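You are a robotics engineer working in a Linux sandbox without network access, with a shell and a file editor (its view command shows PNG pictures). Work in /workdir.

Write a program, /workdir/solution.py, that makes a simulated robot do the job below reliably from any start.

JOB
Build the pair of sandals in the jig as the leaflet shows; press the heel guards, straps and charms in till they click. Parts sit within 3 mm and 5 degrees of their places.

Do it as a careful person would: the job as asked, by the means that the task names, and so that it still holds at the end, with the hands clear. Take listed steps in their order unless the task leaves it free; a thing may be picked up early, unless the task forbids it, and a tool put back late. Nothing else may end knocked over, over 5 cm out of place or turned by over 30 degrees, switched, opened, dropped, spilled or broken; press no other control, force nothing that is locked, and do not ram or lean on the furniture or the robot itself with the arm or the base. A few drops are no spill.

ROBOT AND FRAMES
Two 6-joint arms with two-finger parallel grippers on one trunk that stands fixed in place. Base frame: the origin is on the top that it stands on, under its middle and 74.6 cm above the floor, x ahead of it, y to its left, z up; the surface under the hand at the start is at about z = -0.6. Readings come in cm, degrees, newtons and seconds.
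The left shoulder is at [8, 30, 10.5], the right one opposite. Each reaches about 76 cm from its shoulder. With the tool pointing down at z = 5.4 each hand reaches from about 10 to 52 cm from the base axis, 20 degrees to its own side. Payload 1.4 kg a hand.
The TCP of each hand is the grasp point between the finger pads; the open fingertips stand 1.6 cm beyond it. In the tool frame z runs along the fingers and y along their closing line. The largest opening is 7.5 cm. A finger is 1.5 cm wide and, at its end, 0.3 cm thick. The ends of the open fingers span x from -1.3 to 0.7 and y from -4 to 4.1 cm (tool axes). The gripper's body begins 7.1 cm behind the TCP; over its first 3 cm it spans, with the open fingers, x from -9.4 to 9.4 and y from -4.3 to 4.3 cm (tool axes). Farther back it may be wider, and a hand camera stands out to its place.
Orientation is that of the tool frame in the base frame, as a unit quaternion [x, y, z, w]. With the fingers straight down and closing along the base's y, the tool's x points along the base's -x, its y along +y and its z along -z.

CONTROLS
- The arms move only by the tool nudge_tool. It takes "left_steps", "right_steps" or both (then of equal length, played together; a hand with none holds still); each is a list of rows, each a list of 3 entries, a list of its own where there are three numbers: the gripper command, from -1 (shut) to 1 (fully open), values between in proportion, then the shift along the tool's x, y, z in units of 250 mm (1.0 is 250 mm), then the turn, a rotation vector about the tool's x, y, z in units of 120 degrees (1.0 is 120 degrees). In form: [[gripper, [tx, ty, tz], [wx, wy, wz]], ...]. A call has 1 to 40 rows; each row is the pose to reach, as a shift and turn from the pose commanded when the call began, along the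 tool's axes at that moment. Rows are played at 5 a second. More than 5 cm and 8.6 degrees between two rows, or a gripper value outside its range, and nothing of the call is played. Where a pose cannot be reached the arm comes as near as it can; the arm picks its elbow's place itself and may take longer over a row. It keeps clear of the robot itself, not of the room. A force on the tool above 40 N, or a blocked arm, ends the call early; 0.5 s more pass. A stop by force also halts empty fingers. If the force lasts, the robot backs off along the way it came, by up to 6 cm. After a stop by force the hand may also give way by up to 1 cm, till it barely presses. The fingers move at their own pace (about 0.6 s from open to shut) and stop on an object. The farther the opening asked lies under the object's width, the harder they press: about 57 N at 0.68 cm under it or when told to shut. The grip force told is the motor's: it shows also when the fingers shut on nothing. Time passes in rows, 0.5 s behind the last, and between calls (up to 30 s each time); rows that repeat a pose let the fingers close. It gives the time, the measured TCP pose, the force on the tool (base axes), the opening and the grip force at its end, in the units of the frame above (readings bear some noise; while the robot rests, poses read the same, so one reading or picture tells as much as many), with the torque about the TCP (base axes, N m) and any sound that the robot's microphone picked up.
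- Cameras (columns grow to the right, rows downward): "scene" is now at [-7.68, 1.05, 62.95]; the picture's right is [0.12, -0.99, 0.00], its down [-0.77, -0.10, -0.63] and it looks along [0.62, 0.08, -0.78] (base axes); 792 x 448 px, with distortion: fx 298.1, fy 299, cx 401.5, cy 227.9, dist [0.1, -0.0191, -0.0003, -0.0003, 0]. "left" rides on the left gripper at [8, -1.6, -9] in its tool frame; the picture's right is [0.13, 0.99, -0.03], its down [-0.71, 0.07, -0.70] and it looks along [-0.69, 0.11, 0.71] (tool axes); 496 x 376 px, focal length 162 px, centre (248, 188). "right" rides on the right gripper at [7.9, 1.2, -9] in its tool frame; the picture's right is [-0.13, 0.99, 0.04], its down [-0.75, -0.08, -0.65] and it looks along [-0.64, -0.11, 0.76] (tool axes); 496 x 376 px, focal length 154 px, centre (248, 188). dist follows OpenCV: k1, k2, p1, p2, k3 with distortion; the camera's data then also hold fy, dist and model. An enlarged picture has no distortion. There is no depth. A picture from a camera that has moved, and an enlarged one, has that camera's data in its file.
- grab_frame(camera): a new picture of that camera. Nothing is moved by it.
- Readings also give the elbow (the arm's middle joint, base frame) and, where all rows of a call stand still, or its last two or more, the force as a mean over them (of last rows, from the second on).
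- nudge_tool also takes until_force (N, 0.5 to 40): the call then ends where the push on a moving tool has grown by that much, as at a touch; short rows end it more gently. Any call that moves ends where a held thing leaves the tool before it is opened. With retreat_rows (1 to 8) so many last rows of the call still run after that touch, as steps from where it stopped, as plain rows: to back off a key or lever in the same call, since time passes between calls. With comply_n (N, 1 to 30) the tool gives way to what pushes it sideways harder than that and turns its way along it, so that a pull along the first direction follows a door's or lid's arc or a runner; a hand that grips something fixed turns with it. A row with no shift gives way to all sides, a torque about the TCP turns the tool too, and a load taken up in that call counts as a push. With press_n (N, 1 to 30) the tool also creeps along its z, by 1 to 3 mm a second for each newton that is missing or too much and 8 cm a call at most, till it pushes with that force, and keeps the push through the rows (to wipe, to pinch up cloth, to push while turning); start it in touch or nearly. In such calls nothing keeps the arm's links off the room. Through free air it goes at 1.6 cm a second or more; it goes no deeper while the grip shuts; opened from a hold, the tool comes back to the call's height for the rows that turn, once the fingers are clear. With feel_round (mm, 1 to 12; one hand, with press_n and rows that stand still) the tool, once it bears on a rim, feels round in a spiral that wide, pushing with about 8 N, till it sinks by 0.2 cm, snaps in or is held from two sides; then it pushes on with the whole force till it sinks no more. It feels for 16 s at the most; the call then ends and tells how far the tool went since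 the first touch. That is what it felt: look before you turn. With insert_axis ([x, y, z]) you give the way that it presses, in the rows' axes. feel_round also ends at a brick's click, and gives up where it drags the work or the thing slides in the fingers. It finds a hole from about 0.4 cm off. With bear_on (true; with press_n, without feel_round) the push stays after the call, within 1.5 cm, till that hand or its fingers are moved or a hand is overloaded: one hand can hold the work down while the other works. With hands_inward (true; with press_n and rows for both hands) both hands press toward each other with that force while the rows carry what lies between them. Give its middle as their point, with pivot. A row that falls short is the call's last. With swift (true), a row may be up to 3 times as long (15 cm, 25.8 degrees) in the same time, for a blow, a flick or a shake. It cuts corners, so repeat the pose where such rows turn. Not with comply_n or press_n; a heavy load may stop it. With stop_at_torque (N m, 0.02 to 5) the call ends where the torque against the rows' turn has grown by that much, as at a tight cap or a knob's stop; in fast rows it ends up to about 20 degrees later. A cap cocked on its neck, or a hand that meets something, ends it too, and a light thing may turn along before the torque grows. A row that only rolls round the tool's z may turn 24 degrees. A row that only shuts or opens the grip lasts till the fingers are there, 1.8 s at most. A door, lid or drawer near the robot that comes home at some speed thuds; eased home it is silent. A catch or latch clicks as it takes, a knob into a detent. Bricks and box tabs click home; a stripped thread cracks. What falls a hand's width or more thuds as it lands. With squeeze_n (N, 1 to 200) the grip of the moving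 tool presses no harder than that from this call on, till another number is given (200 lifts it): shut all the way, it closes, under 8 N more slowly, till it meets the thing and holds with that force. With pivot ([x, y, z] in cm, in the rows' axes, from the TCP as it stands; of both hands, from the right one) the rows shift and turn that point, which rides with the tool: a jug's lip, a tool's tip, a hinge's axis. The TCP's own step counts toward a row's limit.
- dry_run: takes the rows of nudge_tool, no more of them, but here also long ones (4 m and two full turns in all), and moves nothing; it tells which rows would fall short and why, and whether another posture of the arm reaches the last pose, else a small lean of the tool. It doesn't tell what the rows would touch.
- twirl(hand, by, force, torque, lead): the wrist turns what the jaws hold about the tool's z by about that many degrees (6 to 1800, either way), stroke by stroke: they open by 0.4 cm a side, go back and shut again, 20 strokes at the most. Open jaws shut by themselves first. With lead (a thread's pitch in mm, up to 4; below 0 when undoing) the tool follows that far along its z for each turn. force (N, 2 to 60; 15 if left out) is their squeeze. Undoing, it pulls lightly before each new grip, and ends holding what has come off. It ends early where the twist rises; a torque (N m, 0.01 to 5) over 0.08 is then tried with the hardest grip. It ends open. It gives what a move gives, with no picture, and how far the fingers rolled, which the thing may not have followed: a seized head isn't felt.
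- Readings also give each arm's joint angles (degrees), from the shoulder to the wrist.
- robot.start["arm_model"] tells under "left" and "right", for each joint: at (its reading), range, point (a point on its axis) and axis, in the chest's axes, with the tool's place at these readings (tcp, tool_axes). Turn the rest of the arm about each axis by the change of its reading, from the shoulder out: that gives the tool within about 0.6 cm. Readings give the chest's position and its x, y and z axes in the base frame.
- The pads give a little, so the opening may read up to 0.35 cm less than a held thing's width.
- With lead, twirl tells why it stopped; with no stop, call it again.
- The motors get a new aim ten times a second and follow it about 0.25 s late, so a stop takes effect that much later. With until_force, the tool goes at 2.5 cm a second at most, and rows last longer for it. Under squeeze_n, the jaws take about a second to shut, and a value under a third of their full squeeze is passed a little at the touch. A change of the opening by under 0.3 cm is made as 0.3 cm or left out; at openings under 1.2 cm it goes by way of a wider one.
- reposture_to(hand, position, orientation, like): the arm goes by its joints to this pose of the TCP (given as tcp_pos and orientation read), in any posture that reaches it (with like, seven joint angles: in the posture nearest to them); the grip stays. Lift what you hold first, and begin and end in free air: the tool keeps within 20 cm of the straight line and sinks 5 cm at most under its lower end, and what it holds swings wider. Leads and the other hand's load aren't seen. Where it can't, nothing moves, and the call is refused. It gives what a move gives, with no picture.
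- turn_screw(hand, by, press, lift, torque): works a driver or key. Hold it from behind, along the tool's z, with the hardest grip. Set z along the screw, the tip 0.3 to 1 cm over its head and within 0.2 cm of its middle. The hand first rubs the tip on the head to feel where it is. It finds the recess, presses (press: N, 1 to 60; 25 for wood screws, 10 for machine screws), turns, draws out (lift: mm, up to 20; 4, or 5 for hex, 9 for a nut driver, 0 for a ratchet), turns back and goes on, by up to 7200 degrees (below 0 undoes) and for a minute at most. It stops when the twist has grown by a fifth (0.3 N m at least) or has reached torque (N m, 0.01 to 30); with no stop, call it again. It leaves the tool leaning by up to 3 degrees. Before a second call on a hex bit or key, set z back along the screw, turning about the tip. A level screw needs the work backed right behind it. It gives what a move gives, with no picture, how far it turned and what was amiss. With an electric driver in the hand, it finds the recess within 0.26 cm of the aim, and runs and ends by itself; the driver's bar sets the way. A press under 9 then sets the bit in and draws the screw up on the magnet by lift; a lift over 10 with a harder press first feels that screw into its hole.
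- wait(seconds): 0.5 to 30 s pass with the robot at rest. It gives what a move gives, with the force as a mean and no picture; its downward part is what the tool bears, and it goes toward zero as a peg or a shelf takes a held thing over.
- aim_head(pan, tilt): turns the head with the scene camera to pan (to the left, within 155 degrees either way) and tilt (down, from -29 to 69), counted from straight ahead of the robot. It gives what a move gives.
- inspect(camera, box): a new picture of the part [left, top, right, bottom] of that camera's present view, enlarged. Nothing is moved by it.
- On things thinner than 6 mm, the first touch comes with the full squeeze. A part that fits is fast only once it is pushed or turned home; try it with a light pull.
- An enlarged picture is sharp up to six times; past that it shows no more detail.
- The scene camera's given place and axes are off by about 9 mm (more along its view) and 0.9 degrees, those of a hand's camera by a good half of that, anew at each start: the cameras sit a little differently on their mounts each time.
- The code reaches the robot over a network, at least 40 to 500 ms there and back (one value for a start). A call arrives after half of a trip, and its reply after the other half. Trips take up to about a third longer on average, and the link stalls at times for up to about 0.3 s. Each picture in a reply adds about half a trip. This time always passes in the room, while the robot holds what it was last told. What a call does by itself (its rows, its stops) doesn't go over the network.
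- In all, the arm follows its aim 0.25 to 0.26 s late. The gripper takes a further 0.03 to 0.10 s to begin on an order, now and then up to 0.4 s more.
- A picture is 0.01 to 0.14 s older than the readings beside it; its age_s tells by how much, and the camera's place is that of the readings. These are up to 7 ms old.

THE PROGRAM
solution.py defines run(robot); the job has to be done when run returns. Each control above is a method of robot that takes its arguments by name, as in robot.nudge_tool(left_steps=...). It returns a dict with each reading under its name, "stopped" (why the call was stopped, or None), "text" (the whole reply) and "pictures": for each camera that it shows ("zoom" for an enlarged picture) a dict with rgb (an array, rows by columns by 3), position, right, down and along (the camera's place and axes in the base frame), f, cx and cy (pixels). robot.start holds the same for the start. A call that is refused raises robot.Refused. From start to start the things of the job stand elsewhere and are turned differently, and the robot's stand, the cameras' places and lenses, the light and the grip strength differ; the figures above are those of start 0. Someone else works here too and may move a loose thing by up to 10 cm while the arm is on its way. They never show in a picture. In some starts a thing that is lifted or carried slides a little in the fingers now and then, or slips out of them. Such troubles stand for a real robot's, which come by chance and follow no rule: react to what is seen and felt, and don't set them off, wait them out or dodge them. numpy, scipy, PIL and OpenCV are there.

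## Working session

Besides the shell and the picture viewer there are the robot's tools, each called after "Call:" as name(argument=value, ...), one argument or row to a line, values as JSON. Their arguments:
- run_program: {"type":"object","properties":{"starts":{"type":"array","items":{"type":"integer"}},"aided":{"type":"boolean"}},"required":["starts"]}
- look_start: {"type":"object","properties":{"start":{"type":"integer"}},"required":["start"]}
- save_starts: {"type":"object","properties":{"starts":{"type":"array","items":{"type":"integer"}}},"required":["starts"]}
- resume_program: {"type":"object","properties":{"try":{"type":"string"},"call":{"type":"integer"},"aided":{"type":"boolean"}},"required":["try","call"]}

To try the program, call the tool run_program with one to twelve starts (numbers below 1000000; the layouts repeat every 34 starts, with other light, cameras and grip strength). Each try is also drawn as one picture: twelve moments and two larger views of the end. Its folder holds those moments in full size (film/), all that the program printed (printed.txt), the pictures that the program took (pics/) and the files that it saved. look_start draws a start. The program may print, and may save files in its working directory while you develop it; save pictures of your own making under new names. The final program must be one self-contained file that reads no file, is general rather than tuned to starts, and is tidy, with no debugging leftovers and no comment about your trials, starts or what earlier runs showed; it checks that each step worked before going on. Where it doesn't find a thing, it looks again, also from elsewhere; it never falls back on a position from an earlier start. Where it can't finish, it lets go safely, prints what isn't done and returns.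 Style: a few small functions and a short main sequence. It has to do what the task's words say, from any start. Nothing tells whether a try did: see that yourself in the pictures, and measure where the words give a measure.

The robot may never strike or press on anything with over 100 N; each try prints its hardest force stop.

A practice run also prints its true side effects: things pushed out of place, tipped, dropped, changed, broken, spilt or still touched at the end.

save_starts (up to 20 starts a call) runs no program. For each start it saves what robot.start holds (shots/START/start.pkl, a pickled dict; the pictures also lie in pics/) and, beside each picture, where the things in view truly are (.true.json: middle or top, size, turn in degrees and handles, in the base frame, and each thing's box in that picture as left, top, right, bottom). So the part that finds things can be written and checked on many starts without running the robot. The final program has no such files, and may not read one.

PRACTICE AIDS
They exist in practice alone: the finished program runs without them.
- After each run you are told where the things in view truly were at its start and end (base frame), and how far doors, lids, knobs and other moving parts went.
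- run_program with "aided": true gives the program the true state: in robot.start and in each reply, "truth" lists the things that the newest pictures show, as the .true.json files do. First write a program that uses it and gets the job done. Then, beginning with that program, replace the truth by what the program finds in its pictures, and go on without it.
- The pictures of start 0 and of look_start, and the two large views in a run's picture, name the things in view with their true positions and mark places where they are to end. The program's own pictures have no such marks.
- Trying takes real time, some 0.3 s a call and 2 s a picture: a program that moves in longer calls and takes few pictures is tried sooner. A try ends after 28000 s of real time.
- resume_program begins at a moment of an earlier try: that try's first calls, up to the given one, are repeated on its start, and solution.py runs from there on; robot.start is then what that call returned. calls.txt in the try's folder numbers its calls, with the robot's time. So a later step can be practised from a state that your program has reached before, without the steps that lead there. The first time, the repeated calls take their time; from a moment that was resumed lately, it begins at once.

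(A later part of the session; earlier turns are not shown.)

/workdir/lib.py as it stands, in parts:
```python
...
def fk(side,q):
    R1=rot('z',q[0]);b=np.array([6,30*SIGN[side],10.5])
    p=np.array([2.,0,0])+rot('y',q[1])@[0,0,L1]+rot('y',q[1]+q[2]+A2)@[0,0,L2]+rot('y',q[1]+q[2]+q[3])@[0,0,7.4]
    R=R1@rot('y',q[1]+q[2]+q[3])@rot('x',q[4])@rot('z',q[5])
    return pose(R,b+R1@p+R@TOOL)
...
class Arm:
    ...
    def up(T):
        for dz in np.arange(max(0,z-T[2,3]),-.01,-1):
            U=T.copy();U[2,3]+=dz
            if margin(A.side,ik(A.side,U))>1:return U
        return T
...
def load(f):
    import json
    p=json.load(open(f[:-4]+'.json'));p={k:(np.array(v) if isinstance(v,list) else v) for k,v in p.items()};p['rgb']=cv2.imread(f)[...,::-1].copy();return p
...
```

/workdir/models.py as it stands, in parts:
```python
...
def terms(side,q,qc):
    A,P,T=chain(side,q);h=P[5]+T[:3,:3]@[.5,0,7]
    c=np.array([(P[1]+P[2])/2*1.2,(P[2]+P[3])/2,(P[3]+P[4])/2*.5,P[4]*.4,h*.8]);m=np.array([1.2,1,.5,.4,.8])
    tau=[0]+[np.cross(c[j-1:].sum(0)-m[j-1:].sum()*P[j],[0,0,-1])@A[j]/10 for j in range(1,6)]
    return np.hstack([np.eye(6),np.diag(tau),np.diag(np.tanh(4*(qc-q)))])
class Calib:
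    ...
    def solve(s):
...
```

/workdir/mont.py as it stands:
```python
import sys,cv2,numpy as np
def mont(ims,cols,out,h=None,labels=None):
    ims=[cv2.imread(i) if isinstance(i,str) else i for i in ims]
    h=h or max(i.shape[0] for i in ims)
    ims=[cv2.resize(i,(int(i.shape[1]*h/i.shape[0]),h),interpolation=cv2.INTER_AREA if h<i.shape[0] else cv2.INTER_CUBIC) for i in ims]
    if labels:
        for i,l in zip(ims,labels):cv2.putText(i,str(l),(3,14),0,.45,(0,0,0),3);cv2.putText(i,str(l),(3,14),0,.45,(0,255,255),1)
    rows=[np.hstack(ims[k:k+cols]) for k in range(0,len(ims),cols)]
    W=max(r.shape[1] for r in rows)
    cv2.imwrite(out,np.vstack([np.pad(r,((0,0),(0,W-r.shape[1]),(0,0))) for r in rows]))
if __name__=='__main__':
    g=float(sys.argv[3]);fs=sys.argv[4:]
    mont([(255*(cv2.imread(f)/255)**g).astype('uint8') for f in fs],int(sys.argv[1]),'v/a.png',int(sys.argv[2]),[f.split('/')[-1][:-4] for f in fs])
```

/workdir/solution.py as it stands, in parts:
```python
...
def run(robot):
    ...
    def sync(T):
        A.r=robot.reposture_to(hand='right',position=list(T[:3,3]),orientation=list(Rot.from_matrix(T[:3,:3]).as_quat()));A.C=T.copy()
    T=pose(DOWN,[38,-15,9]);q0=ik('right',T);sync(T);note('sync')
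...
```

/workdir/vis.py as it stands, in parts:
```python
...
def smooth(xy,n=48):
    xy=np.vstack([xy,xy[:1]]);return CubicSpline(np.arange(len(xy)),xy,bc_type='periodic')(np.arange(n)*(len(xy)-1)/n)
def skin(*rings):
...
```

View /workdir/v/a.png

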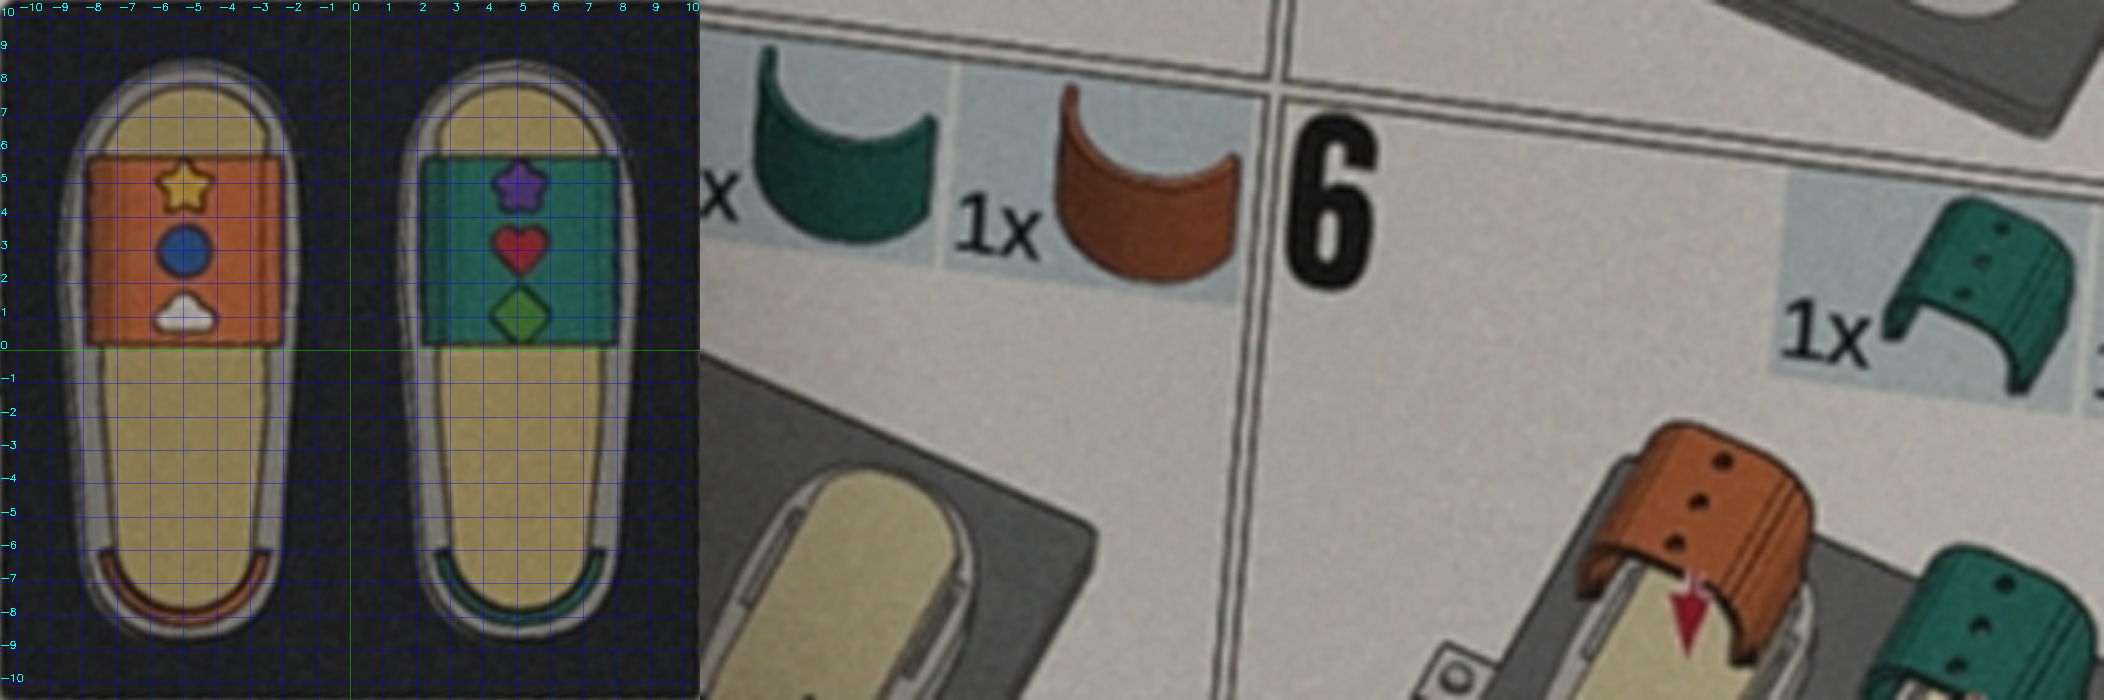

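```bash
mkdir -p /workdir/src /workdir/old && cd /workdir && cat > src/1_geometry.py <<'E'
"""Builds the pair of sandals in the jig.

All poses are 4 x 4 matrices (cm, degrees) in the jig's frame: the origin is on the table under the
jig's middle, x points to the right foot, y to the toes and z up. Parts are found by matching
their outlines in the pictures, and both arms are calibrated by looking at the jig.
"""
import itertools
from collections import namedtuple

import cv2
import numpy as np
from scipy import ndimage
from scipy.interpolate import CubicSpline
from scipy.optimize import least_squares
from scipy.spatial import ConvexHull
from scipy.spatial.transform import Rotation

cv2.setNumThreads(1)
RANDOM = np.random.default_rng(0)
norm = np.linalg.norm


class Trouble(Exception):
    """A step that did not work out."""


# ------------------------------------------------------------------ poses

def turn(axis, angle):
    """Turn(s) about 'x', 'y' or 'z'."""
    angle = np.radians(angle)
    i, j = {'x': (1, 2), 'y': (2, 0), 'z': (0, 1)}[axis]
    T = np.zeros(np.shape(angle) + (4, 4)) + np.eye(4)
    T[..., i, i] = T[..., j, j] = np.cos(angle)
    T[..., j, i] = np.sin(angle)
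    T[..., i, j] = -T[..., j, i]
    return T


def pose(p=(0, 0, 0), R=np.eye(3)):
    T = np.zeros(np.broadcast_shapes(np.shape(p)[:-1], R.shape[:-2]) + (4, 4)) + np.eye(4)
    T[..., :3, :3], T[..., :3, 3] = R[..., :3, :3], p
    return T


def lift(height):
    return pose((0, 0, height))


def spin(vector):
    return Rotation.from_rotvec(vector, degrees=True).as_matrix()


def angles(T):
    return Rotation.from_matrix(T[..., :3, :3]).as_rotvec(degrees=True)


def inv(T):
    R = np.swapaxes(T[..., :3, :3], -1, -2)
    return pose(-(R @ T[..., :3, 3:])[..., 0], R)


def move(T, points):
    """Points as the pose(s) place them."""
    turned = np.asarray(points, float) @ np.swapaxes(T[..., :3, :3], -1, -2)
    return turned + (T[..., None, :3, 3] if np.ndim(points) > 1 else T[..., :3, 3])


def gap(A, B):
    """Shift and turn, along the world's axes, that lead from A to B."""
    return np.concatenate([B[..., :3, 3] - A[..., :3, 3], angles(B @ inv(A))], -1)


def nudged(T, step):
    return pose(T[:3, 3] + step[:3], spin(step[3:]) @ T[:3, :3])


def unit(v):
    return v / (norm(v, axis=-1, keepdims=True) + 1e-12)


def tilt(T):
    return np.degrees(np.arccos(np.clip(T[..., 2, 2], -1, 1)))


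def righted(down):
    """The least turn that makes this direction point down."""
    axis = np.cross(down, (0, 0, -1.)) + (1e-9, 0, 0)
    return pose(R=spin(unit(axis) * np.degrees(np.arccos(np.clip(-down[2], -1, 1)))))


def heading(T):
    return np.degrees(np.arctan2(T[1, 0] - T[0, 1], T[0, 0] + T[1, 1]))


# ------------------------------------------------------------------ outlines and solids

def arc(radius, first, last, count, centre=(0, 0)):
    a = np.radians(np.linspace(first, last, count))
    return np.c_[np.cos(a), np.sin(a)] * radius + centre


def circle(radius, count=20, centre=(0, 0)):
    return arc(radius, 0, 360, count + 1, centre)[:-1]


def rounded(width, length, radius, count=4):
    corners = np.array([(1, 1), (-1, 1), (-1, -1), (1, -1)]) * (width / 2 - radius, length / 2 - radius)
    return np.vstack([arc(radius, 90 * k, 90 * k + 90, count, c) for k, c in enumerate(corners)])


def smooth(outline, count):
    closed = np.vstack([outline, outline[:1]])
    spline = CubicSpline(np.arange(len(closed)), closed, bc_type='periodic')
    return spline(np.arange(count) * len(outline) / count)


def grow(outline, by):
    along = unit(np.roll(outline, -1, 0) - outline)
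    both = along + np.roll(along, 1, 0)
    return outline + both[:, ::-1] * (1, -1) * 2 * by / (both * both).sum(1, keepdims=True)


def mirror(outline):
    return np.asarray(outline)[::-1] * (-1, 1)


def ring(outline, z):
    return np.c_[outline, np.full(len(outline), float(z))]


def skin(*rings):
    """Triangles that join these rings."""
    a = np.array(rings, float)
    b = np.roll(a, -1, 1)
    tri = np.concatenate([np.stack(c, 2).reshape(-1, 3, 3) for c in ((a[:-1], b[:-1], b[1:]), (a[:-1], b[1:], a[1:]))])
    return tri[norm(np.cross(tri[:, 1] - tri[:, 0], tri[:, 2] - tri[:, 0]), axis=1) > 1e-9]


def loft(*rings):
    """Triangles of the closed solid through these rings."""
    first, last = (np.zeros_like(r) + np.mean(r, 0) for r in (rings[0], rings[-1]))
    tri = skin(first, *rings, last)
    return tri if np.linalg.det(tri).sum() > 0 else tri[:, ::-1]


def prism(outline, bottom, top):
    return loft(ring(outline, bottom), ring(outline, top))


def cavity(outline, bottom, top):
    return skin(ring(grow(outline, .01), top), ring(outline, top), ring(outline, bottom), ring(grow(outline, -.01), bottom))


class Mesh:
    """A shape's triangles, with samples along its edges: place, direction and the two faces' normals."""

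    def __init__(self, solids, step, shown=None, like=None):
        self.tri = np.concatenate(solids)
        normals = unit(np.cross(self.tri[:, 1] - self.tri[:, 0], self.tri[:, 2] - self.tri[:, 0]))
        a, b = self.tri.reshape(-1, 3), np.roll(self.tri, -1, 1).reshape(-1, 3)
        index = {(tuple(p), tuple(q)): i for i, (p, q) in enumerate(zip(a.round(5), b.round(5)))}
        pairs = np.array([(i, index[q, p]) for (p, q), i in index.items() if index.get((q, p), -1) > i])
        pairs = pairs[(normals[pairs[:, 0] // 3] * normals[pairs[:, 1] // 3]).sum(1) < .9999]
        self.pair = pairs = like.pair if like else pairs  # DEV
        start, span = a[pairs[:, 0]], (b - a)[pairs[:, 0]]
        counts = np.maximum(1, np.round(norm(span, axis=1) / step)).astype(int)
        self.count = counts = like.count if like else counts  # DEV
        i = np.repeat(np.arange(len(pairs)), counts)
        self.points = start[i] + span[i] * np.concatenate([(np.arange(n) + .5) / n for n in counts])[:, None]
        self.along, self.face1, self.face2 = unit(span)[i], normals[pairs[i, 0] // 3], normals[pairs[i, 1] // 3]
        self.weight = np.minimum(1, (norm(span, axis=1) / counts)[i] / step) * (shown(self.points) if shown else 1)
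        self.sharp = (self.face1 * self.face2).sum(1) < .72
        self.convex = (np.cross(self.face1, self.face2) * self.along).sum(1) > 0
        corners = np.unique(a.round(4), axis=0)
        self.hull = corners[ConvexHull(corners).vertices]
        self.middle = (corners.min(0) + corners.max(0)) / 2
        self.size = 2 * norm(corners - self.middle, axis=1).max()
E
cat > src/3_vision.py <<'E'


# ------------------------------------------------------------------ fitting shapes to pictures

def camera_pose(picture):
    u, _, v = np.linalg.svd(np.array([picture['right'], picture['down'], picture['along']], float).T)
    return pose(picture['position'], u @ v)


class View:
    """A picture with the pose of its camera."""

    def __init__(self, picture, T):
        self.rgb, self.T, self.blurs = picture['rgb'], T, {}
        self.focal = np.array([picture['f'], picture.get('fy') or picture['f']])
        self.centre = np.array([picture['cx'], picture['cy']]) - .5
        self.lens = np.zeros(2) if picture.get('dist') is None else picture['dist'][:2]
        self.size = np.array(self.rgb.shape[1::-1])

    def pixels(self, seen):
        """Pixels of points that are given in the camera's frame."""
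        ray = seen[..., :2] / np.maximum(seen[..., 2:], 1e-3)
        if any(self.lens):
            r2 = np.minimum((ray * ray).sum(-1, keepdims=True), 3)
            ray = ray * (1 + self.lens[0] * r2 + self.lens[1] * r2 * r2)
        return ray * self.focal + self.centre

    def project(self, points):
        return self.pixels(move(inv(self.T), points))

    def shows(self, pixels, border=0):
        return ((pixels >= border) & (pixels <= self.size - 1 - border)).all(-1)

    def blurred(self, scale):
        if scale not in self.blurs:
            self.blurs[scale] = cv2.GaussianBlur(self.rgb.astype('f'), (0, 0), .7 * scale)
        return self.blurs[scale]


def hidden(points, triangles):
    """Which points lie behind the back faces among the triangles, seen from the origin."""
    volume = np.linalg.det(triangles)
    triangles, volume = triangles[volume > 1e-9], volume[volume > 1e-9].astype('f')
    a, b, c = (points.astype('f') @ np.cross(triangles[:, i - 1], triangles[:, i]).T.astype('f') for i in range(3))
    nearer = (1 - .04 / norm(points, axis=1)).astype('f')[:, None]
    return ((a >= 0) & (b >= 0) & (c >= 0) & ((a + b + c) * nearer > volume)).any(1)


Edges = namedtuple('Edges', 'index pixels normals outline weight')


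def edges(mesh, T, view, blockers=None):
    """The edge samples in sight; on the outline, their normals point outward."""
    C = inv(view.T) @ T
    sight = unit(inv(C)[:3, 3] - mesh.points)
    front1, front2 = (mesh.face1 * sight).sum(1), (mesh.face2 * sight).sum(1)
    outline = (front1 * front2 < 0) & mesh.convex
    crease = mesh.sharp & (front1 > .05) & (front2 > .05)
    seen = move(C, mesh.points)
    pixels = view.pixels(seen)
    i = np.flatnonzero((outline | crease) & (mesh.weight > 0) & (seen[:, 2] > 2) & view.shows(pixels, 3))
    triangles = move(C, mesh.tri)
    if blockers is not None:
        triangles = np.r_[triangles, move(inv(view.T), blockers)]
    i = i[~hidden(seen[i], triangles)]
    along = view.pixels(seen[i] + .01 * mesh.along[i] @ C[:3, :3].T) - pixels[i]
    length = np.minimum(1, 100 * norm(along, axis=1) * seen[i, 2] / view.focal[0])
    normals = unit(along)[:, ::-1] * (-1, 1) * np.where(front1[i] > 0, 1, -1)[:, None]
    return Edges(i, pixels[i], normals, outline[i], length * mesh.weight[i])


def scan(view, found, scale):
    """Offsets (pixels) and strengths of the picture's edges across each sample."""
    steps = np.arange(-9, 10) * scale
    across, along = found.normals[:, None, None], found.normals[:, None, None, ::-1] * (1, -1)
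    grid = found.pixels[:, None, None] + across * steps[:, None, None] + along * scale * np.array([[-1.2], [0], [1.2]])
    colours = cv2.remap(view.blurred(scale), grid.astype('f').reshape(len(grid), -1, 2), None, cv2.INTER_LINEAR,
                        borderMode=cv2.BORDER_REPLICATE).reshape(len(grid), -1, 3, 3).mean(2)
    change = colours[:, 2:] - colours[:, :-2]
    contrast = np.sqrt((change.mean(2) ** 2 + 3 * change.var(2)) / (colours[:, 1:-1].mean(2) + 15))
    a, b, c = contrast[:, :-2], contrast[:, 1:-1], contrast[:, 2:]
    peak = (b > a) & (b >= c)
    offsets = steps[2:-2] + scale * peak * (c - a) / np.maximum(2 * (2 * b - a - c), 1e-6)
    return offsets, peak * b * b / (b * b + .5)


def match_edges(mesh, T, view, found, offsets, strengths, width):
    """For each sample: how its pixel follows the pose, the miss to its likeliest edge, and that edge's worth."""
    points = move(T, mesh.points[found.index])
    seen = move(inv(view.T), points)
    pixels, normals = view.pixels(seen), found.normals
    misses = offsets - ((pixels - found.pixels) * normals).sum(1)[:, None]
    worths = strengths * np.exp(-.5 * (misses / width) ** 2)
    best = np.arange(len(points)), worths.argmax(1)
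    slope = np.c_[normals * view.focal, -(normals * (pixels - view.centre)).sum(1)] / seen[:, 2:] @ view.T[:3, :3].T
    slopes = np.c_[slope, np.radians(np.cross(points - T[:3, 3], slope))]
    return np.c_[slopes, misses[best], worths[best], found.weight]


def fit(mesh, guess, views, spread, blockers=None, scales=(4, 2, 1, 1), axes=np.eye(3), start=None):
    """The pose near the guess at which the shape's edges lie on those in the views, and the share that do."""
    T = guess if start is None else start
    prior = np.kron(np.eye(2), axes.T) / np.array(spread)[:, None]
    prior = prior.T @ prior
    for scale in scales:
        scans = [(view, edges(mesh, T, view, blockers)) for view in views]
        scans = [(view, found, *scan(view, found, scale)) for view, found in scans if len(found.index) > 5]
        if not scans:
            return T, 0.
        for width in scale * np.array([3, 2.2, 1.6, 1.2, .9, .7]):
            rows = np.vstack([match_edges(mesh, T, *s, width) for s in scans])
            slopes, (miss, worth, weight) = rows[:, :6], rows[:, 6:].T
            trusted = slopes.T * weight * worth / (worth + .15) / (4 * width * width)
            T = nudged(T, np.linalg.solve(prior + trusted @ slopes, trusted @ miss - prior @ gap(guess, T)))
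    return T, weight @ worth / weight.sum()


def edge_field(image):
    """Each pixel's edge strength (0 to 1) and the doubled angle of its gradient, as a complex number."""
    image = image.astype('f')
    grey = image.mean(2, keepdims=True)
    image = grey + 1.7 * (image - grey)
    slope = (cv2.Sobel(image, -1, 1, 0) + 1j * cv2.Sobel(image, -1, 0, 1)) / 4
    field = (slope * slope).mean(2) / (grey[..., 0] + 15)
    return field / (abs(field) + 1)
E
cat > build.sh <<'E'
#!/bin/sh
# sandals.py = all sections; ./build.sh final -> solution.py without DEV lines
cd /workdir; cat src/[0-9]*.py > sandals.py
[ "$1" = final ] && grep -v '# DEV' sandals.py | sed 's/, like=None//' > solution.py
python3 -c "import sandals"
E
chmod +x build.sh
```

```text
(no output)
```

```bash
cd /workdir && cat > src/2_parts.py <<'E'


# ------------------------------------------------------------------ the jig and the parts (right foot)

JIG_TOP, POCKET_FLOOR, SOLE_HEIGHT = .98, .37, 2.09
POCKET = smooth(np.array([
    (-.2, -8.65), (1.45, -8.4), (2.75, -7.12), (3.12, -5.05), (3.35, -2.03), (3.58, .98), (3.6, 4.01), (3.01, 6.46),
    (1.53, 8.13), (-.4, 8.58), (-2.18, 7.96), (-3.24, 6.32), (-3.55, 3.97), (-3.48, 1.01), (-3.26, -1.99),
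    (-3.06, -5), (-2.75, -6.99), (-1.76, -8.24)]), 54)
HEEL = (0, -5.62)
TOE = np.array([(2.13, 6.82), (1.53, 7.44), (.815, 7.85), (-.1, 8.03), (-1.05, 7.91), (-1.88, 7.49)])
FLANK = np.array([(2.144, -5.935), (2.544, -1.53), (2.544, 1.33), (2.97, 1.33), (2.97, 5.45), (2.544, 5.45)])
RECESS = np.vstack([FLANK, (2.544, 6.11), TOE, (-2.544, 6.65), mirror(FLANK), arc(2.57, 187, 353, 11, HEEL)])
BED = np.vstack([(2.47, -1.53), (2.47, 6.11), TOE - .068 * unit(TOE - (0, 5.3)), (-2.47, 6.6), (-2.47, -1.53),
                 arc(2.09, 186, 354, 13, HEEL)])
ROUND_AT, SQUARE_AT = (0, -5.42), (0, 3.18)
PLATE = rounded(21, 21, .5)
POCKETS = POCKET + (5, 0), mirror(POCKET + (5, 0))
JIG = Mesh([prism(PLATE, POCKET_FLOOR, JIG_TOP), prism(PLATE, 0, POCKET_FLOOR - .001),
            *(cavity(o, POCKET_FLOOR, JIG_TOP) for o in POCKETS)], .5, lambda p: abs(p[:, 2] - POCKET_FLOOR + .001) > 1e-4)
E
cat > src/4_arm.py <<'E'


# ------------------------------------------------------------------ the arms

LINKS = [('z', (0, 0, 0)), ('y', (2, 0, 0)), ('y', (0, 0, 26.4)), ('y', (-6, 0, 24.5)), ('x', (0, 0, 7.4)), ('z', (0, 0, 0))]
TOOL = pose((4.4, 0, 16.63))
LIMITS = np.array([(-145, 145), (-88, 118), (2, 175), (-88, 88), (-88, 88), (-118, 118)])
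FRICTION = np.array([.25, .7, -.55, .55, .55, .4])  # how far each joint trails its command, signed for dithering
DOWN = turn('y', 180)
WIDEST, TIP = 7.5, 1.6
# A finger's cross-sections: z, back and front x, inner and outer y
FINGER = np.array([(TIP, -.5, .65, .005, .2), (-1.1, -3, .65, .08, .68), (-3, -5, .65, .2, 1.5), (-5.2, -8.5, .65, .28, 2.55)])


def chain(q):
    """Frames of the six joints and of the tool, in the arm's own frame."""
    frames = [np.eye(4)]
    for j, (axis, offset) in enumerate(LINKS):
        frames.append(frames[-1] @ pose(offset) @ turn(axis, q[..., j]))
    return np.stack(frames[1:] + [frames[-1] @ TOOL], -3)


def forward(q):
    return chain(q)[..., -1, :, :]


def inverse(T):
    """Joint angles for tool poses in the arm's own frame; NaN where out of reach."""
    wrist = (T @ inv(TOOL))[..., :3, 3]
    q1 = np.arctan2(wrist[..., 1], wrist[..., 0])
    R = turn('z', -np.degrees(q1)) @ T
    pitch = (np.arctan2(R[..., 0, 2], R[..., 2, 2]) + np.pi / 4) % (2 * np.pi) - np.pi / 4
    x, z = norm(wrist[..., :2], axis=-1) - 2 - 7.4 * np.sin(pitch), wrist[..., 2] - 7.4 * np.cos(pitch)
    upper, fore = 26.4, np.hypot(6, 24.5)
    cos = (x * x + z * z - upper ** 2 - fore ** 2) / (2 * upper * fore)
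    bend = np.arccos(np.where(abs(cos) < .97, cos, np.nan))
    q2 = np.arctan2(x, z) - np.arctan2(fore * np.sin(bend), upper + fore * np.cos(bend))
    q3 = bend + np.arctan2(6, 24.5)
    q5, q6 = -np.arcsin(np.clip(R[..., 1, 2], -1, 1)), np.arctan2(R[..., 1, 0], R[..., 1, 1])
    return np.degrees(np.stack([q1, q2, q3, pitch - q2 - q3, q5, q6], -1))


def leeway(q):
    """Degrees to the nearest joint limit."""
    return np.nan_to_num(np.minimum(q - LIMITS[:, 0], LIMITS[:, 1] - q).min(-1), nan=-99)


def gravity_loads(q):
    """Rough moments of the arm's weight about its joints."""
    frames = chain(q)
    places, axes = frames[..., :6, :3, 3], np.stack([frames[..., j, :3, 'xyz'.index(a)] for j, (a, _) in enumerate(LINKS)], -2)
    masses = np.array([0, .6, 1.1, .75, .65, .8])
    centres = np.concatenate([places[..., :5, :], move(frames[..., 5, :, :], [(.5, 0, 7)])], -2)
    levers = np.einsum('jk,...kx->...jx', np.triu(np.ones((6, 6))) * masses, centres) - masses[::-1].cumsum()[::-1, None] * places
    return (np.cross(levers, (0, 0, -.1)) * axes).sum(-1)


def finger_rings(width, side):
    return [np.array([(x, side * (y + width / 2), z) for x, y in ((back, inner), (front, inner), (front, outer), (back, outer))])
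            for z, back, front, inner, outer in FINGER]


class Arm:
    """One arm: what its motors read (`read`), where its joints truly are (`q`), and its moves."""

    # Calibration terms: base pose, camera mount, joint offsets, sag under gravity, backlash
    USUAL = np.array([[0] * 6, [0] * 6, [0] * 6, [0, .04, 0, .3, .3, 0], [-.18, -.02, 0, 0, -.02, -.07]])
    SPREAD = np.array([[1.5, 1.5, 1.5, 1, 1.5, 2], [.4, .4, .4, .5, .5, .5], [1e-3, 1, 1.5, 2, 2, 2],
                       [1e-3, .04, .08, .2, .2, .2], [.06, .03, .03, .03, .03, .05]])

    def __init__(self, robot, side, stand):
        self.robot, self.side = robot, side
        self.mounting = pose((6, 30 if side == 'left' else -30, 10.5))
        self.picture = robot.start['pictures'][side]
        self.given_base, self.given_mount = stand @ self.mounting, inv(self.tool_reading(robot.start)) @ inv(self.mounting) @ camera_pose(self.picture)
        self.sightings, self.bias, self.grip, self.width = [], np.zeros(6), 1., WIDEST
        self.use(self.USUAL)
        self.take_readings(robot.start)
        self.synchronise()

    def use(self, terms):
        self.terms, self.base = terms, nudged(self.given_base, terms[0])
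        self.mount = self.given_mount @ nudged(np.eye(4), terms[1])

    def errors(self, read, drive=0.):
        return self.terms[2] + self.terms[3] * gravity_loads(read) + self.terms[4] * np.tanh(4 * drive)

    def tool_reading(self, reply):
        R = Rotation.from_quat(reply[self.side + '_orientation']).as_matrix()
        return inv(self.mounting) @ pose(reply[self.side + '_tcp_pos'], R)

    def take_readings(self, reply):
        """Blends the joint readings with the tool's finer position reading."""
        a, sign = reply[self.side + '_joint angles'], -1 if self.side == 'left' else 1
        read = np.array([sign * a[0], a[1], a[3], a[4], sign * (a[5] - 90), sign * a[6]])
        tool, places = self.tool_reading(reply), forward(read + np.r_[np.zeros((1, 6)), .01 * np.eye(6)])
        slopes = gap(places[0], places[1:]).T / .01
        trust = slopes.T / np.array([.015, .015, .015, .08, .08, .08]) ** 2
        self.read = read + np.linalg.solve(np.eye(6) / .04 ** 2 + trust @ slopes, trust @ gap(places[0], tool))
        self.reply, self.width = reply, reply[self.side + '_grip_width']

    def synchronise(self):
        """Commands the present pose outright, so that the next rows start from a known command."""
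        self.command = self.read
        T = self.mounting @ forward(self.read)
        self.take_readings(self.robot.reposture_to(hand=self.side, position=T[:3, 3].tolist(), like=self.reply[self.side + '_joint angles'],
                                                   orientation=Rotation.from_matrix(T[:3, :3]).as_quat().tolist()))

    @property
    def q(self):
        return self.read + self.errors(self.read, self.command - self.read)

    @property
    def tool(self):
        return self.place(self.q)

    def place(self, q):
        return self.base @ forward(q)

    def joints(self, T):
        return inverse(inv(self.base) @ T)

    def leeway(self, q):
        return leeway(q - self.terms[2])

    def calibrate(self):
        """Fits the arm's errors to all sightings of things whose pose is known."""
        read, drive, seen, truth, trust = (np.array(column) for column in zip(*self.sightings))

        def misses(x):
            self.use(x.reshape(5, 6) * self.SPREAD + self.USUAL)
            placed = self.place(read + self.errors(read, drive)) @ self.mount @ seen
            return np.r_[(gap(truth, placed) * trust).ravel(), x]
        best = least_squares(misses, ((self.terms - self.USUAL) / self.SPREAD).ravel(), loss='soft_l1', f_scale=2.5, max_nfev=20)
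        return misses(best.x)[:-30].reshape(-1, 6)

    def rows(self, commands):
        steps = inv(forward(self.command)) @ forward(commands)
        return {self.side + '_steps': [[self.grip, (s[:3, 3] / 25).tolist(), (w / 120).tolist()] for s, w in zip(steps, angles(steps))]}

    def play(self, commands, **options):
        for first in range(0, len(commands), 24):
            part = np.array(commands[first:first + 24])
            self.take_readings(self.robot.nudge_tool(**self.rows(part), **options))
            self.command = part[-1]
            if self.reply['stopped'] or 'short' in self.reply['text']:
                why = self.reply['stopped'] or 'the arm fell short'
                self.synchronise()
                raise Trouble(why)

    def commands(self, path):
        return path - self.errors(path - self.terms[2]) + self.bias

    def view(self, point, size):
        """An enlarged picture of the ball of this size around the point."""
        camera = self.tool @ self.mount
        box = zoom_box(View(self.picture, camera), point, size)
        return View(self.robot.inspect(camera=self.side, box=box)['pictures']['zoom'], camera)


def zoom_box(whole, point, size):
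    half = max(whole.size[1] / 12, whole.focal[0] * size / 2 / max(move(inv(whole.T), point)[2], 3))
    middle = np.clip(whole.project(point), np.minimum(half, whole.size / 2), np.maximum(whole.size - half, whole.size / 2))
    return np.r_[np.maximum(middle - half, 0), np.minimum(middle + half, whole.size)].round().astype(int).tolist()
E
./build.sh; python3 - <<'E'
from sandals import *
import lib,models,pickle
q=np.array([20,30,70,60,10,-40.])
print(abs(pose((6,30,10.5))@forward(q)-lib.fk('left',q)).max(),inverse(forward(q)),gravity_loads(q),np.diag(models.terms('left',q,q)[:,6:12]))
st=pickle.load(open('shots/0/start.pkl','rb'))
class R:
    start=st
    def reposture_to(s,**k):return st
for side in('left','right'):
    a=Arm(R(),side,np.eye(4));print(a.read,lib.joints(side,st),inverse(a.tool_reading(st)))
print({k:v for k,v in st['pictures']['scene'].items() if k!='rgb'})
E
```

```text
7.105427357601002e-15 [ 20.  30.  70.  60.  10. -40.] [ 0.   10.42  6.06  0.53 -0.12  0.01] [ 0.   10.42  6.06  0.53 -0.12  0.01]
[-0.59 25.1  76.08 79.56  0.52 -0.62] [-0.6 25.1 76.1 79.6  0.5 -0.6] [-0.56 25.06 76.14 79.49  0.58 -0.67]
[ 0.48 26.1  73.61 81.6  -0.67  0.6 ] [ 0.5 26.1 73.6 81.6 -0.7  0.6] [ 0.51 26.03 73.72 81.51 -0.59  0.62]
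{'position': array([-7.68,  1.05, 62.95]), 'right': array([ 0.12, -0.99,  0.  ]), 'down': array([-0.77, -0.1 , -0.63]), 'along': array([ 0.62,  0.08, -0.78]), 'f': 298.1, 'cx': 401.5, 'cy': 227.9, 'fy': 299.0, 'dist': array([ 0.1 , -0.02, -0.  , -0.  ,  0.  ]), 'model': 'radial', 'age_s': 0.045}
```

```bash
cd /workdir && cat > solution.py <<'E'
import sys,pickle,time
sys.path.insert(0,'/workdir')
from sandals import *
def tiles(robot,whole):
    x,y=np.meshgrid(np.arange(-8,76,2.),np.arange(-76,77,2.));u=whole.project(np.stack([x,y,0*x],-1).reshape(-1,3));u=u[whole.shows(u)]
    w,h=whole.size//4;lo=np.maximum(u.min(0),0);out=[]
    for top in np.arange(lo[1],u[:,1].max(),h-8):
        top=min(top,whole.size[1]-h);row=u[(u[:,1]>top)&(u[:,1]<top+h),0]
        n=int(np.ceil((np.ptp(row)-10)/(w-10)))
        for left in np.linspace(row.min(),row.max()-w,n):
            r=robot.inspect(camera='scene',box=[int(left),int(top),int(left+w),int(top+h)]);out.append((r['pictures']['zoom'],r.get('truth')))
    return out
def run(robot):
    t0=time.time()
    arms=[Arm(robot,s,np.eye(4)) for s in('left','right')]
    robot.aim_head(pan=0,tilt=60);p=robot.grab_frame(camera='scene')['pictures']['scene'];whole=View(p,camera_pose(p))
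    D=dict(whole=p,sets=[])
    D['sets'].append((tiles(robot,whole),[a.read for a in arms]))
    for a in arms:
        via=np.array([0,-3,105,78,0,0]);end=np.array([0,-5 if a.side=='left' else -30,60,85,0,0])
        a.play(np.r_[np.linspace(a.read,via,8)[1:],np.linspace(via,end,14)[1:]])
    D['sets'].append((tiles(robot,whole),[a.read for a in arms]))
    D['whole2']=robot.grab_frame(camera='scene')['pictures']['scene']
    for s,_ in D['sets']:
        for p,_ in s:p['rgb']=cv2.imencode('.png',p['rgb'])[1]
    pickle.dump(D,open('survey.pkl','wb'));print(time.time()-t0,len(D['sets'][0][0]))
E
df -h /workdir | tail -1
```

```text
/dev/vda        252G  1.9G   80G   3% /
```

Call:
run_program(
  starts=[2],
  aided=true,
)

```text
start 2: the program ran to its end; ended at 27 s after 45 calls; force stops 0; side effects: none; picture: runs/016_start2/film.png
truly, at the start (base frame, cm): left-foot sandal sole middle [23.2, 21.2, 0.6], turned -83.0 degrees; round heel cushion middle [36.2, -0.4, 0.0], turned -148.0 degrees; square toe cushion middle [11.4, -16.7, 0.0], turned -47.0 degrees; left-foot footbed middle [35.7, 8.7, 0.0], turned -73.0 degrees; right-foot sandal sole middle [47.9, -54.4, 0.6], turned -81.0 degrees; round heel cushion middle [21.4, -41.7, 0.0], turned 3.0 degrees; square toe cushion middle [53.9, -32.5, 0.0], turned -64.0 degrees; right-foot footbed middle [44.6, -40.1, 0.0], turned -57.0 degrees; orange heel guard middle [39.1, -32.0, 0.7], turned 87.0 degrees; orange sandal strap middle [21.5, -18.1, 1.9], turned -150.0 degrees; yellow star charm middle [64.8, -13.4, 0.3], turned -118.0 degrees; blue ball charm middle [13.9, -5.0, 0.3], turned -30.0 degrees; white cloud charm middle [52.0, -5.1, 0.1], turned -73.0 degrees; teal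 heel guard middle [50.6, -61.1, 0.7], turned 5.0 degrees; teal sandal strap middle [64.7, -33.9, 1.9], turned 170.0 degrees; purple flower charm middle [51.3, -28.6, 0.3], turned -56.0 degrees
truly, at the end (base frame, cm): left-foot sandal sole middle [23.2, 21.2, 0.6], turned -83.0 degrees; round heel cushion middle [36.2, -0.4, 0.0], turned -148.0 degrees; square toe cushion middle [11.4, -16.7, 0.0], turned -47.0 degrees; left-foot footbed middle [35.7, 8.7, 0.0], turned -73.0 degrees; right-foot sandal sole middle [47.9, -54.4, 0.6], turned -81.0 degrees; round heel cushion middle [21.4, -41.7, 0.0], turned 3.0 degrees; square toe cushion middle [53.9, -32.5, 0.0], turned -64.0 degrees; right-foot footbed middle [44.6, -40.1, 0.0], turned -57.0 degrees; orange heel guard middle [39.1, -32.0, 0.7], turned 87.0 degrees; orange sandal strap middle [21.5, -18.1, 1.9], turned -150.0 degrees; yellow star charm middle [64.8, -13.4, 0.3], turned -118.0 degrees; blue ball charm middle [13.9, -5.0, 0.3], turned -30.0 degrees; white cloud charm middle [52.0, -5.1, 0.1], turned -73.0 degrees; teal heel guard middle [50.6, -61.1, 0.7], turned 5.0 degrees; teal sandal strap middle [64.7, -33.9, 1.9], turned 170.0 degrees; purple flower charm middle [51.3, -28.6, 0.3], turned -56.0 degrees
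33.09283995628357 19
```

```bash
cd /workdir && cat > src/5_survey.py <<'E'


# ------------------------------------------------------------------ maps of the table

TABLE = np.array([(-60, -43), (60, 37)])  # its corners; walls stand at its left and far edges


class Chart:
    """A regular grid over part of the table; rows run along y."""

    def __init__(self, low, high, step):
        self.low, self.step = np.asarray(low, float), step
        self.shape = tuple(np.round((np.asarray(high) - low) / step).astype(int)[::-1] + 1)

    def cells(self, points):
        return (np.asarray(points)[..., :2] - self.low) / self.step

    def points(self, height=0.):
        y, x = np.indices(self.shape, 'f')
        return np.dstack([x * self.step + self.low[0], y * self.step + self.low[1], np.full_like(x, height)])

    def lookup(self, image, points):
        x, y = np.moveaxis(np.nan_to_num(self.cells(points)).round().astype(int), -1, 0)
        return image[y.clip(0, self.shape[0] - 1), x.clip(0, self.shape[1] - 1)]

    def paint(self, image, outline, value):
        cv2.fillPoly(image, [np.round(self.cells(outline) * 16).astype('int32')], float(value), shift=4)


def mosaic(views, chart, height):
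    """What the views show on the level plane at this height, and where they show anything."""
    points = chart.points(height)
    image, weight = np.zeros(chart.shape + (3,), 'f'), np.zeros(chart.shape, 'f')
    for view in views:
        rows, columns = np.nonzero(view.shows(view.project(points[::8, ::8]), -20))
        if len(rows):
            area = np.s_[max(0, 8 * rows.min() - 8):8 * rows.max() + 9, max(0, 8 * columns.min() - 8):8 * columns.max() + 9]
            pixels = view.project(points[area]).astype('f')
            inside = np.minimum(pixels, view.size - 1 - pixels).min(-1).clip(0, 20)
            image[area] += cv2.remap(view.rgb, pixels, None, cv2.INTER_LINEAR) * inside[..., None]
            weight[area] += inside
    return image / np.maximum(weight, 1e-3)[..., None], weight > 0
E
./build.sh; cat > dev.py <<'E'
from sandals import *
import pickle,glob,time
from mont import mont
np.set_printoptions(precision=2,suppress=True,linewidth=170)
def show(im,f='v/a.png',g=.75):cv2.imwrite(f,(255*(np.clip(im,0,255)/255)**g).astype('uint8')[...,::-1])
def bgr(im,g=.75):return np.ascontiguousarray((255*(np.clip(im,0,255)/255)**g).astype('uint8')[...,::-1])
def draw(view,items,scale=1,blockers=None):
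    im=cv2.resize(bgr(view.rgb),None,fx=scale,fy=scale,interpolation=cv2.INTER_CUBIC)
    for m,T in items:
        e=edges(m,T,view,blockers)
        for p,o in zip(e.pixels,e.outline):cv2.circle(im,tuple(int(round((c+.5)*scale-.5)) for c in p),1,(0,0,255) if o else (255,0,0),-1)
    return im
def unpack(p):
    if p['rgb'].ndim<3:p['rgb']=cv2.imdecode(p['rgb'],1)
    return p
E
cat > t12.py <<'E'
from dev import *
D=pickle.load(open('runs/016_start2/survey.pkl','rb'));ims=[]
for tiles,q in D['sets']:
    V=[View(unpack(p),camera_pose(p)) for p,t in tiles];t0=time.time()
    im,ok=mosaic(V,Chart((-10,-76),(76,76),.1),0);print(time.time()-t0,im.shape);ims.append(bgr(np.rot90(im[::-1],1)))
print(tiles[8][1])
mont(ims,1,'v/a.png')
E
python3 t12.py
```

```text
0.2963674068450928 (1521, 861, 3)
0.26003241539001465 (1521, 861, 3)
[{'name': 'left-foot sandal sole', 'centre': [23.2, 21.2, 0.6], 'size': [7.0, 17.0, 2.1], 'yaw': -83.0, 'tilt': 0, 'foot_top_z': [-0.4, 1.7]}, {'name': 'round heel cushion', 'centre': [36.2, -0.4, 0.0], 'size': [3.0, 3.0, 0.8], 'yaw': -148.0, 'tilt': 0, 'foot_top_z': [-0.4, 0.4]}, {'name': 'square toe cushion', 'centre': [11.4, -16.7, 0.0], 'size': [3.4, 3.0, 0.8], 'yaw': -47.0, 'tilt': 0, 'foot_top_z': [-0.4, 0.4]}, {'name': 'left-foot footbed', 'centre': [35.7, 8.7, 0.0], 'size': [4.9, 15.6, 0.9], 'yaw': -73.0, 'tilt': 0, 'foot_top_z': [-0.4, 0.5]}, {'name': 'right-foot sandal sole', 'centre': [47.9, -54.4, 0.6], 'size': [7.0, 17.0, 2.1], 'yaw': -81.0, 'tilt': 0, 'foot_top_z': [-0.4, 1.7]}, {'name': 'round heel cushion', 'centre': [21.4, -41.7, 0.0], 'size': [3.0, 3.0, 0.8], 'yaw': 3.0, 'tilt': 0, 'foot_top_z': [-0.4, 0.4]}, {'name': 'square toe cushion', 'centre': [53.9, -32.5, 0.0], 'size': [3.4, 3.0, 0.8], 'yaw': -64.0, 'tilt': 0, 'foot_top_z':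 [-0.4, 0.4]}, {'name': 'right-foot footbed', 'centre': [44.6, -40.1, 0.0], 'size': [4.9, 15.6, 0.9], 'yaw': -57.0, 'tilt': 0, 'foot_top_z': [-0.4, 0.5]}, {'name': 'orange heel guard', 'centre': [39.1, -32.0, 0.7], 'size': [5.0, 2.1, 3.6], 'yaw': 87.0, 'tilt': 90, 'foot_top_z': [-0.4, 1.7]}, {'name': 'orange sandal strap', 'centre': [21.5, -18.1, 1.9], 'size': [5.8, 5.6, 4.6], 'yaw': -150.0, 'tilt': 0, 'foot_top_z': [-0.4, 4.2]}, {'name': 'yellow star charm', 'centre': [64.8, -13.4, 0.3], 'size': [1.7, 1.6, 1.4], 'yaw': -118.0, 'tilt': 0, 'foot_top_z': [-0.4, 1.0]}, {'name': 'blue ball charm', 'centre': [13.9, -5.0, 0.3], 'size': [1.6, 1.6, 1.4], 'yaw': -30.0, 'tilt': 0, 'foot_top_z': [-0.4, 1.0]}, {'name': 'white cloud charm', 'centre': [52.0, -5.1, 0.1], 'size': [1.8, 1.1, 1.4], 'yaw': -73.0, 'tilt': 90, 'foot_top_z': [-0.4, 0.7]}, {'name': 'teal heel guard', 'centre': [50.6, -61.1, 0.7], 'size': [5.0, 2.1, 3.6], 'yaw': 5.0, 'tilt': 90, 'foot_top_z': [-0.4, 1.7]}, {'name': 'teal sandal strap', 'centre': [64.7, -33.9, 1.9], 'size': [5.8, 5.6, 4.6], 'yaw': 170.0, 'tilt': 0, 'foot_top_z': [-0.4, 4.2]}, {'name': 'purple flower charm', 'centre': [51.3, -28.6, 0.3], 'size': [1.5, 1.5, 1.4], 'yaw': -56.0, 'tilt': 0, 'foot_top_z': [-0.4, 1.0]}]
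```

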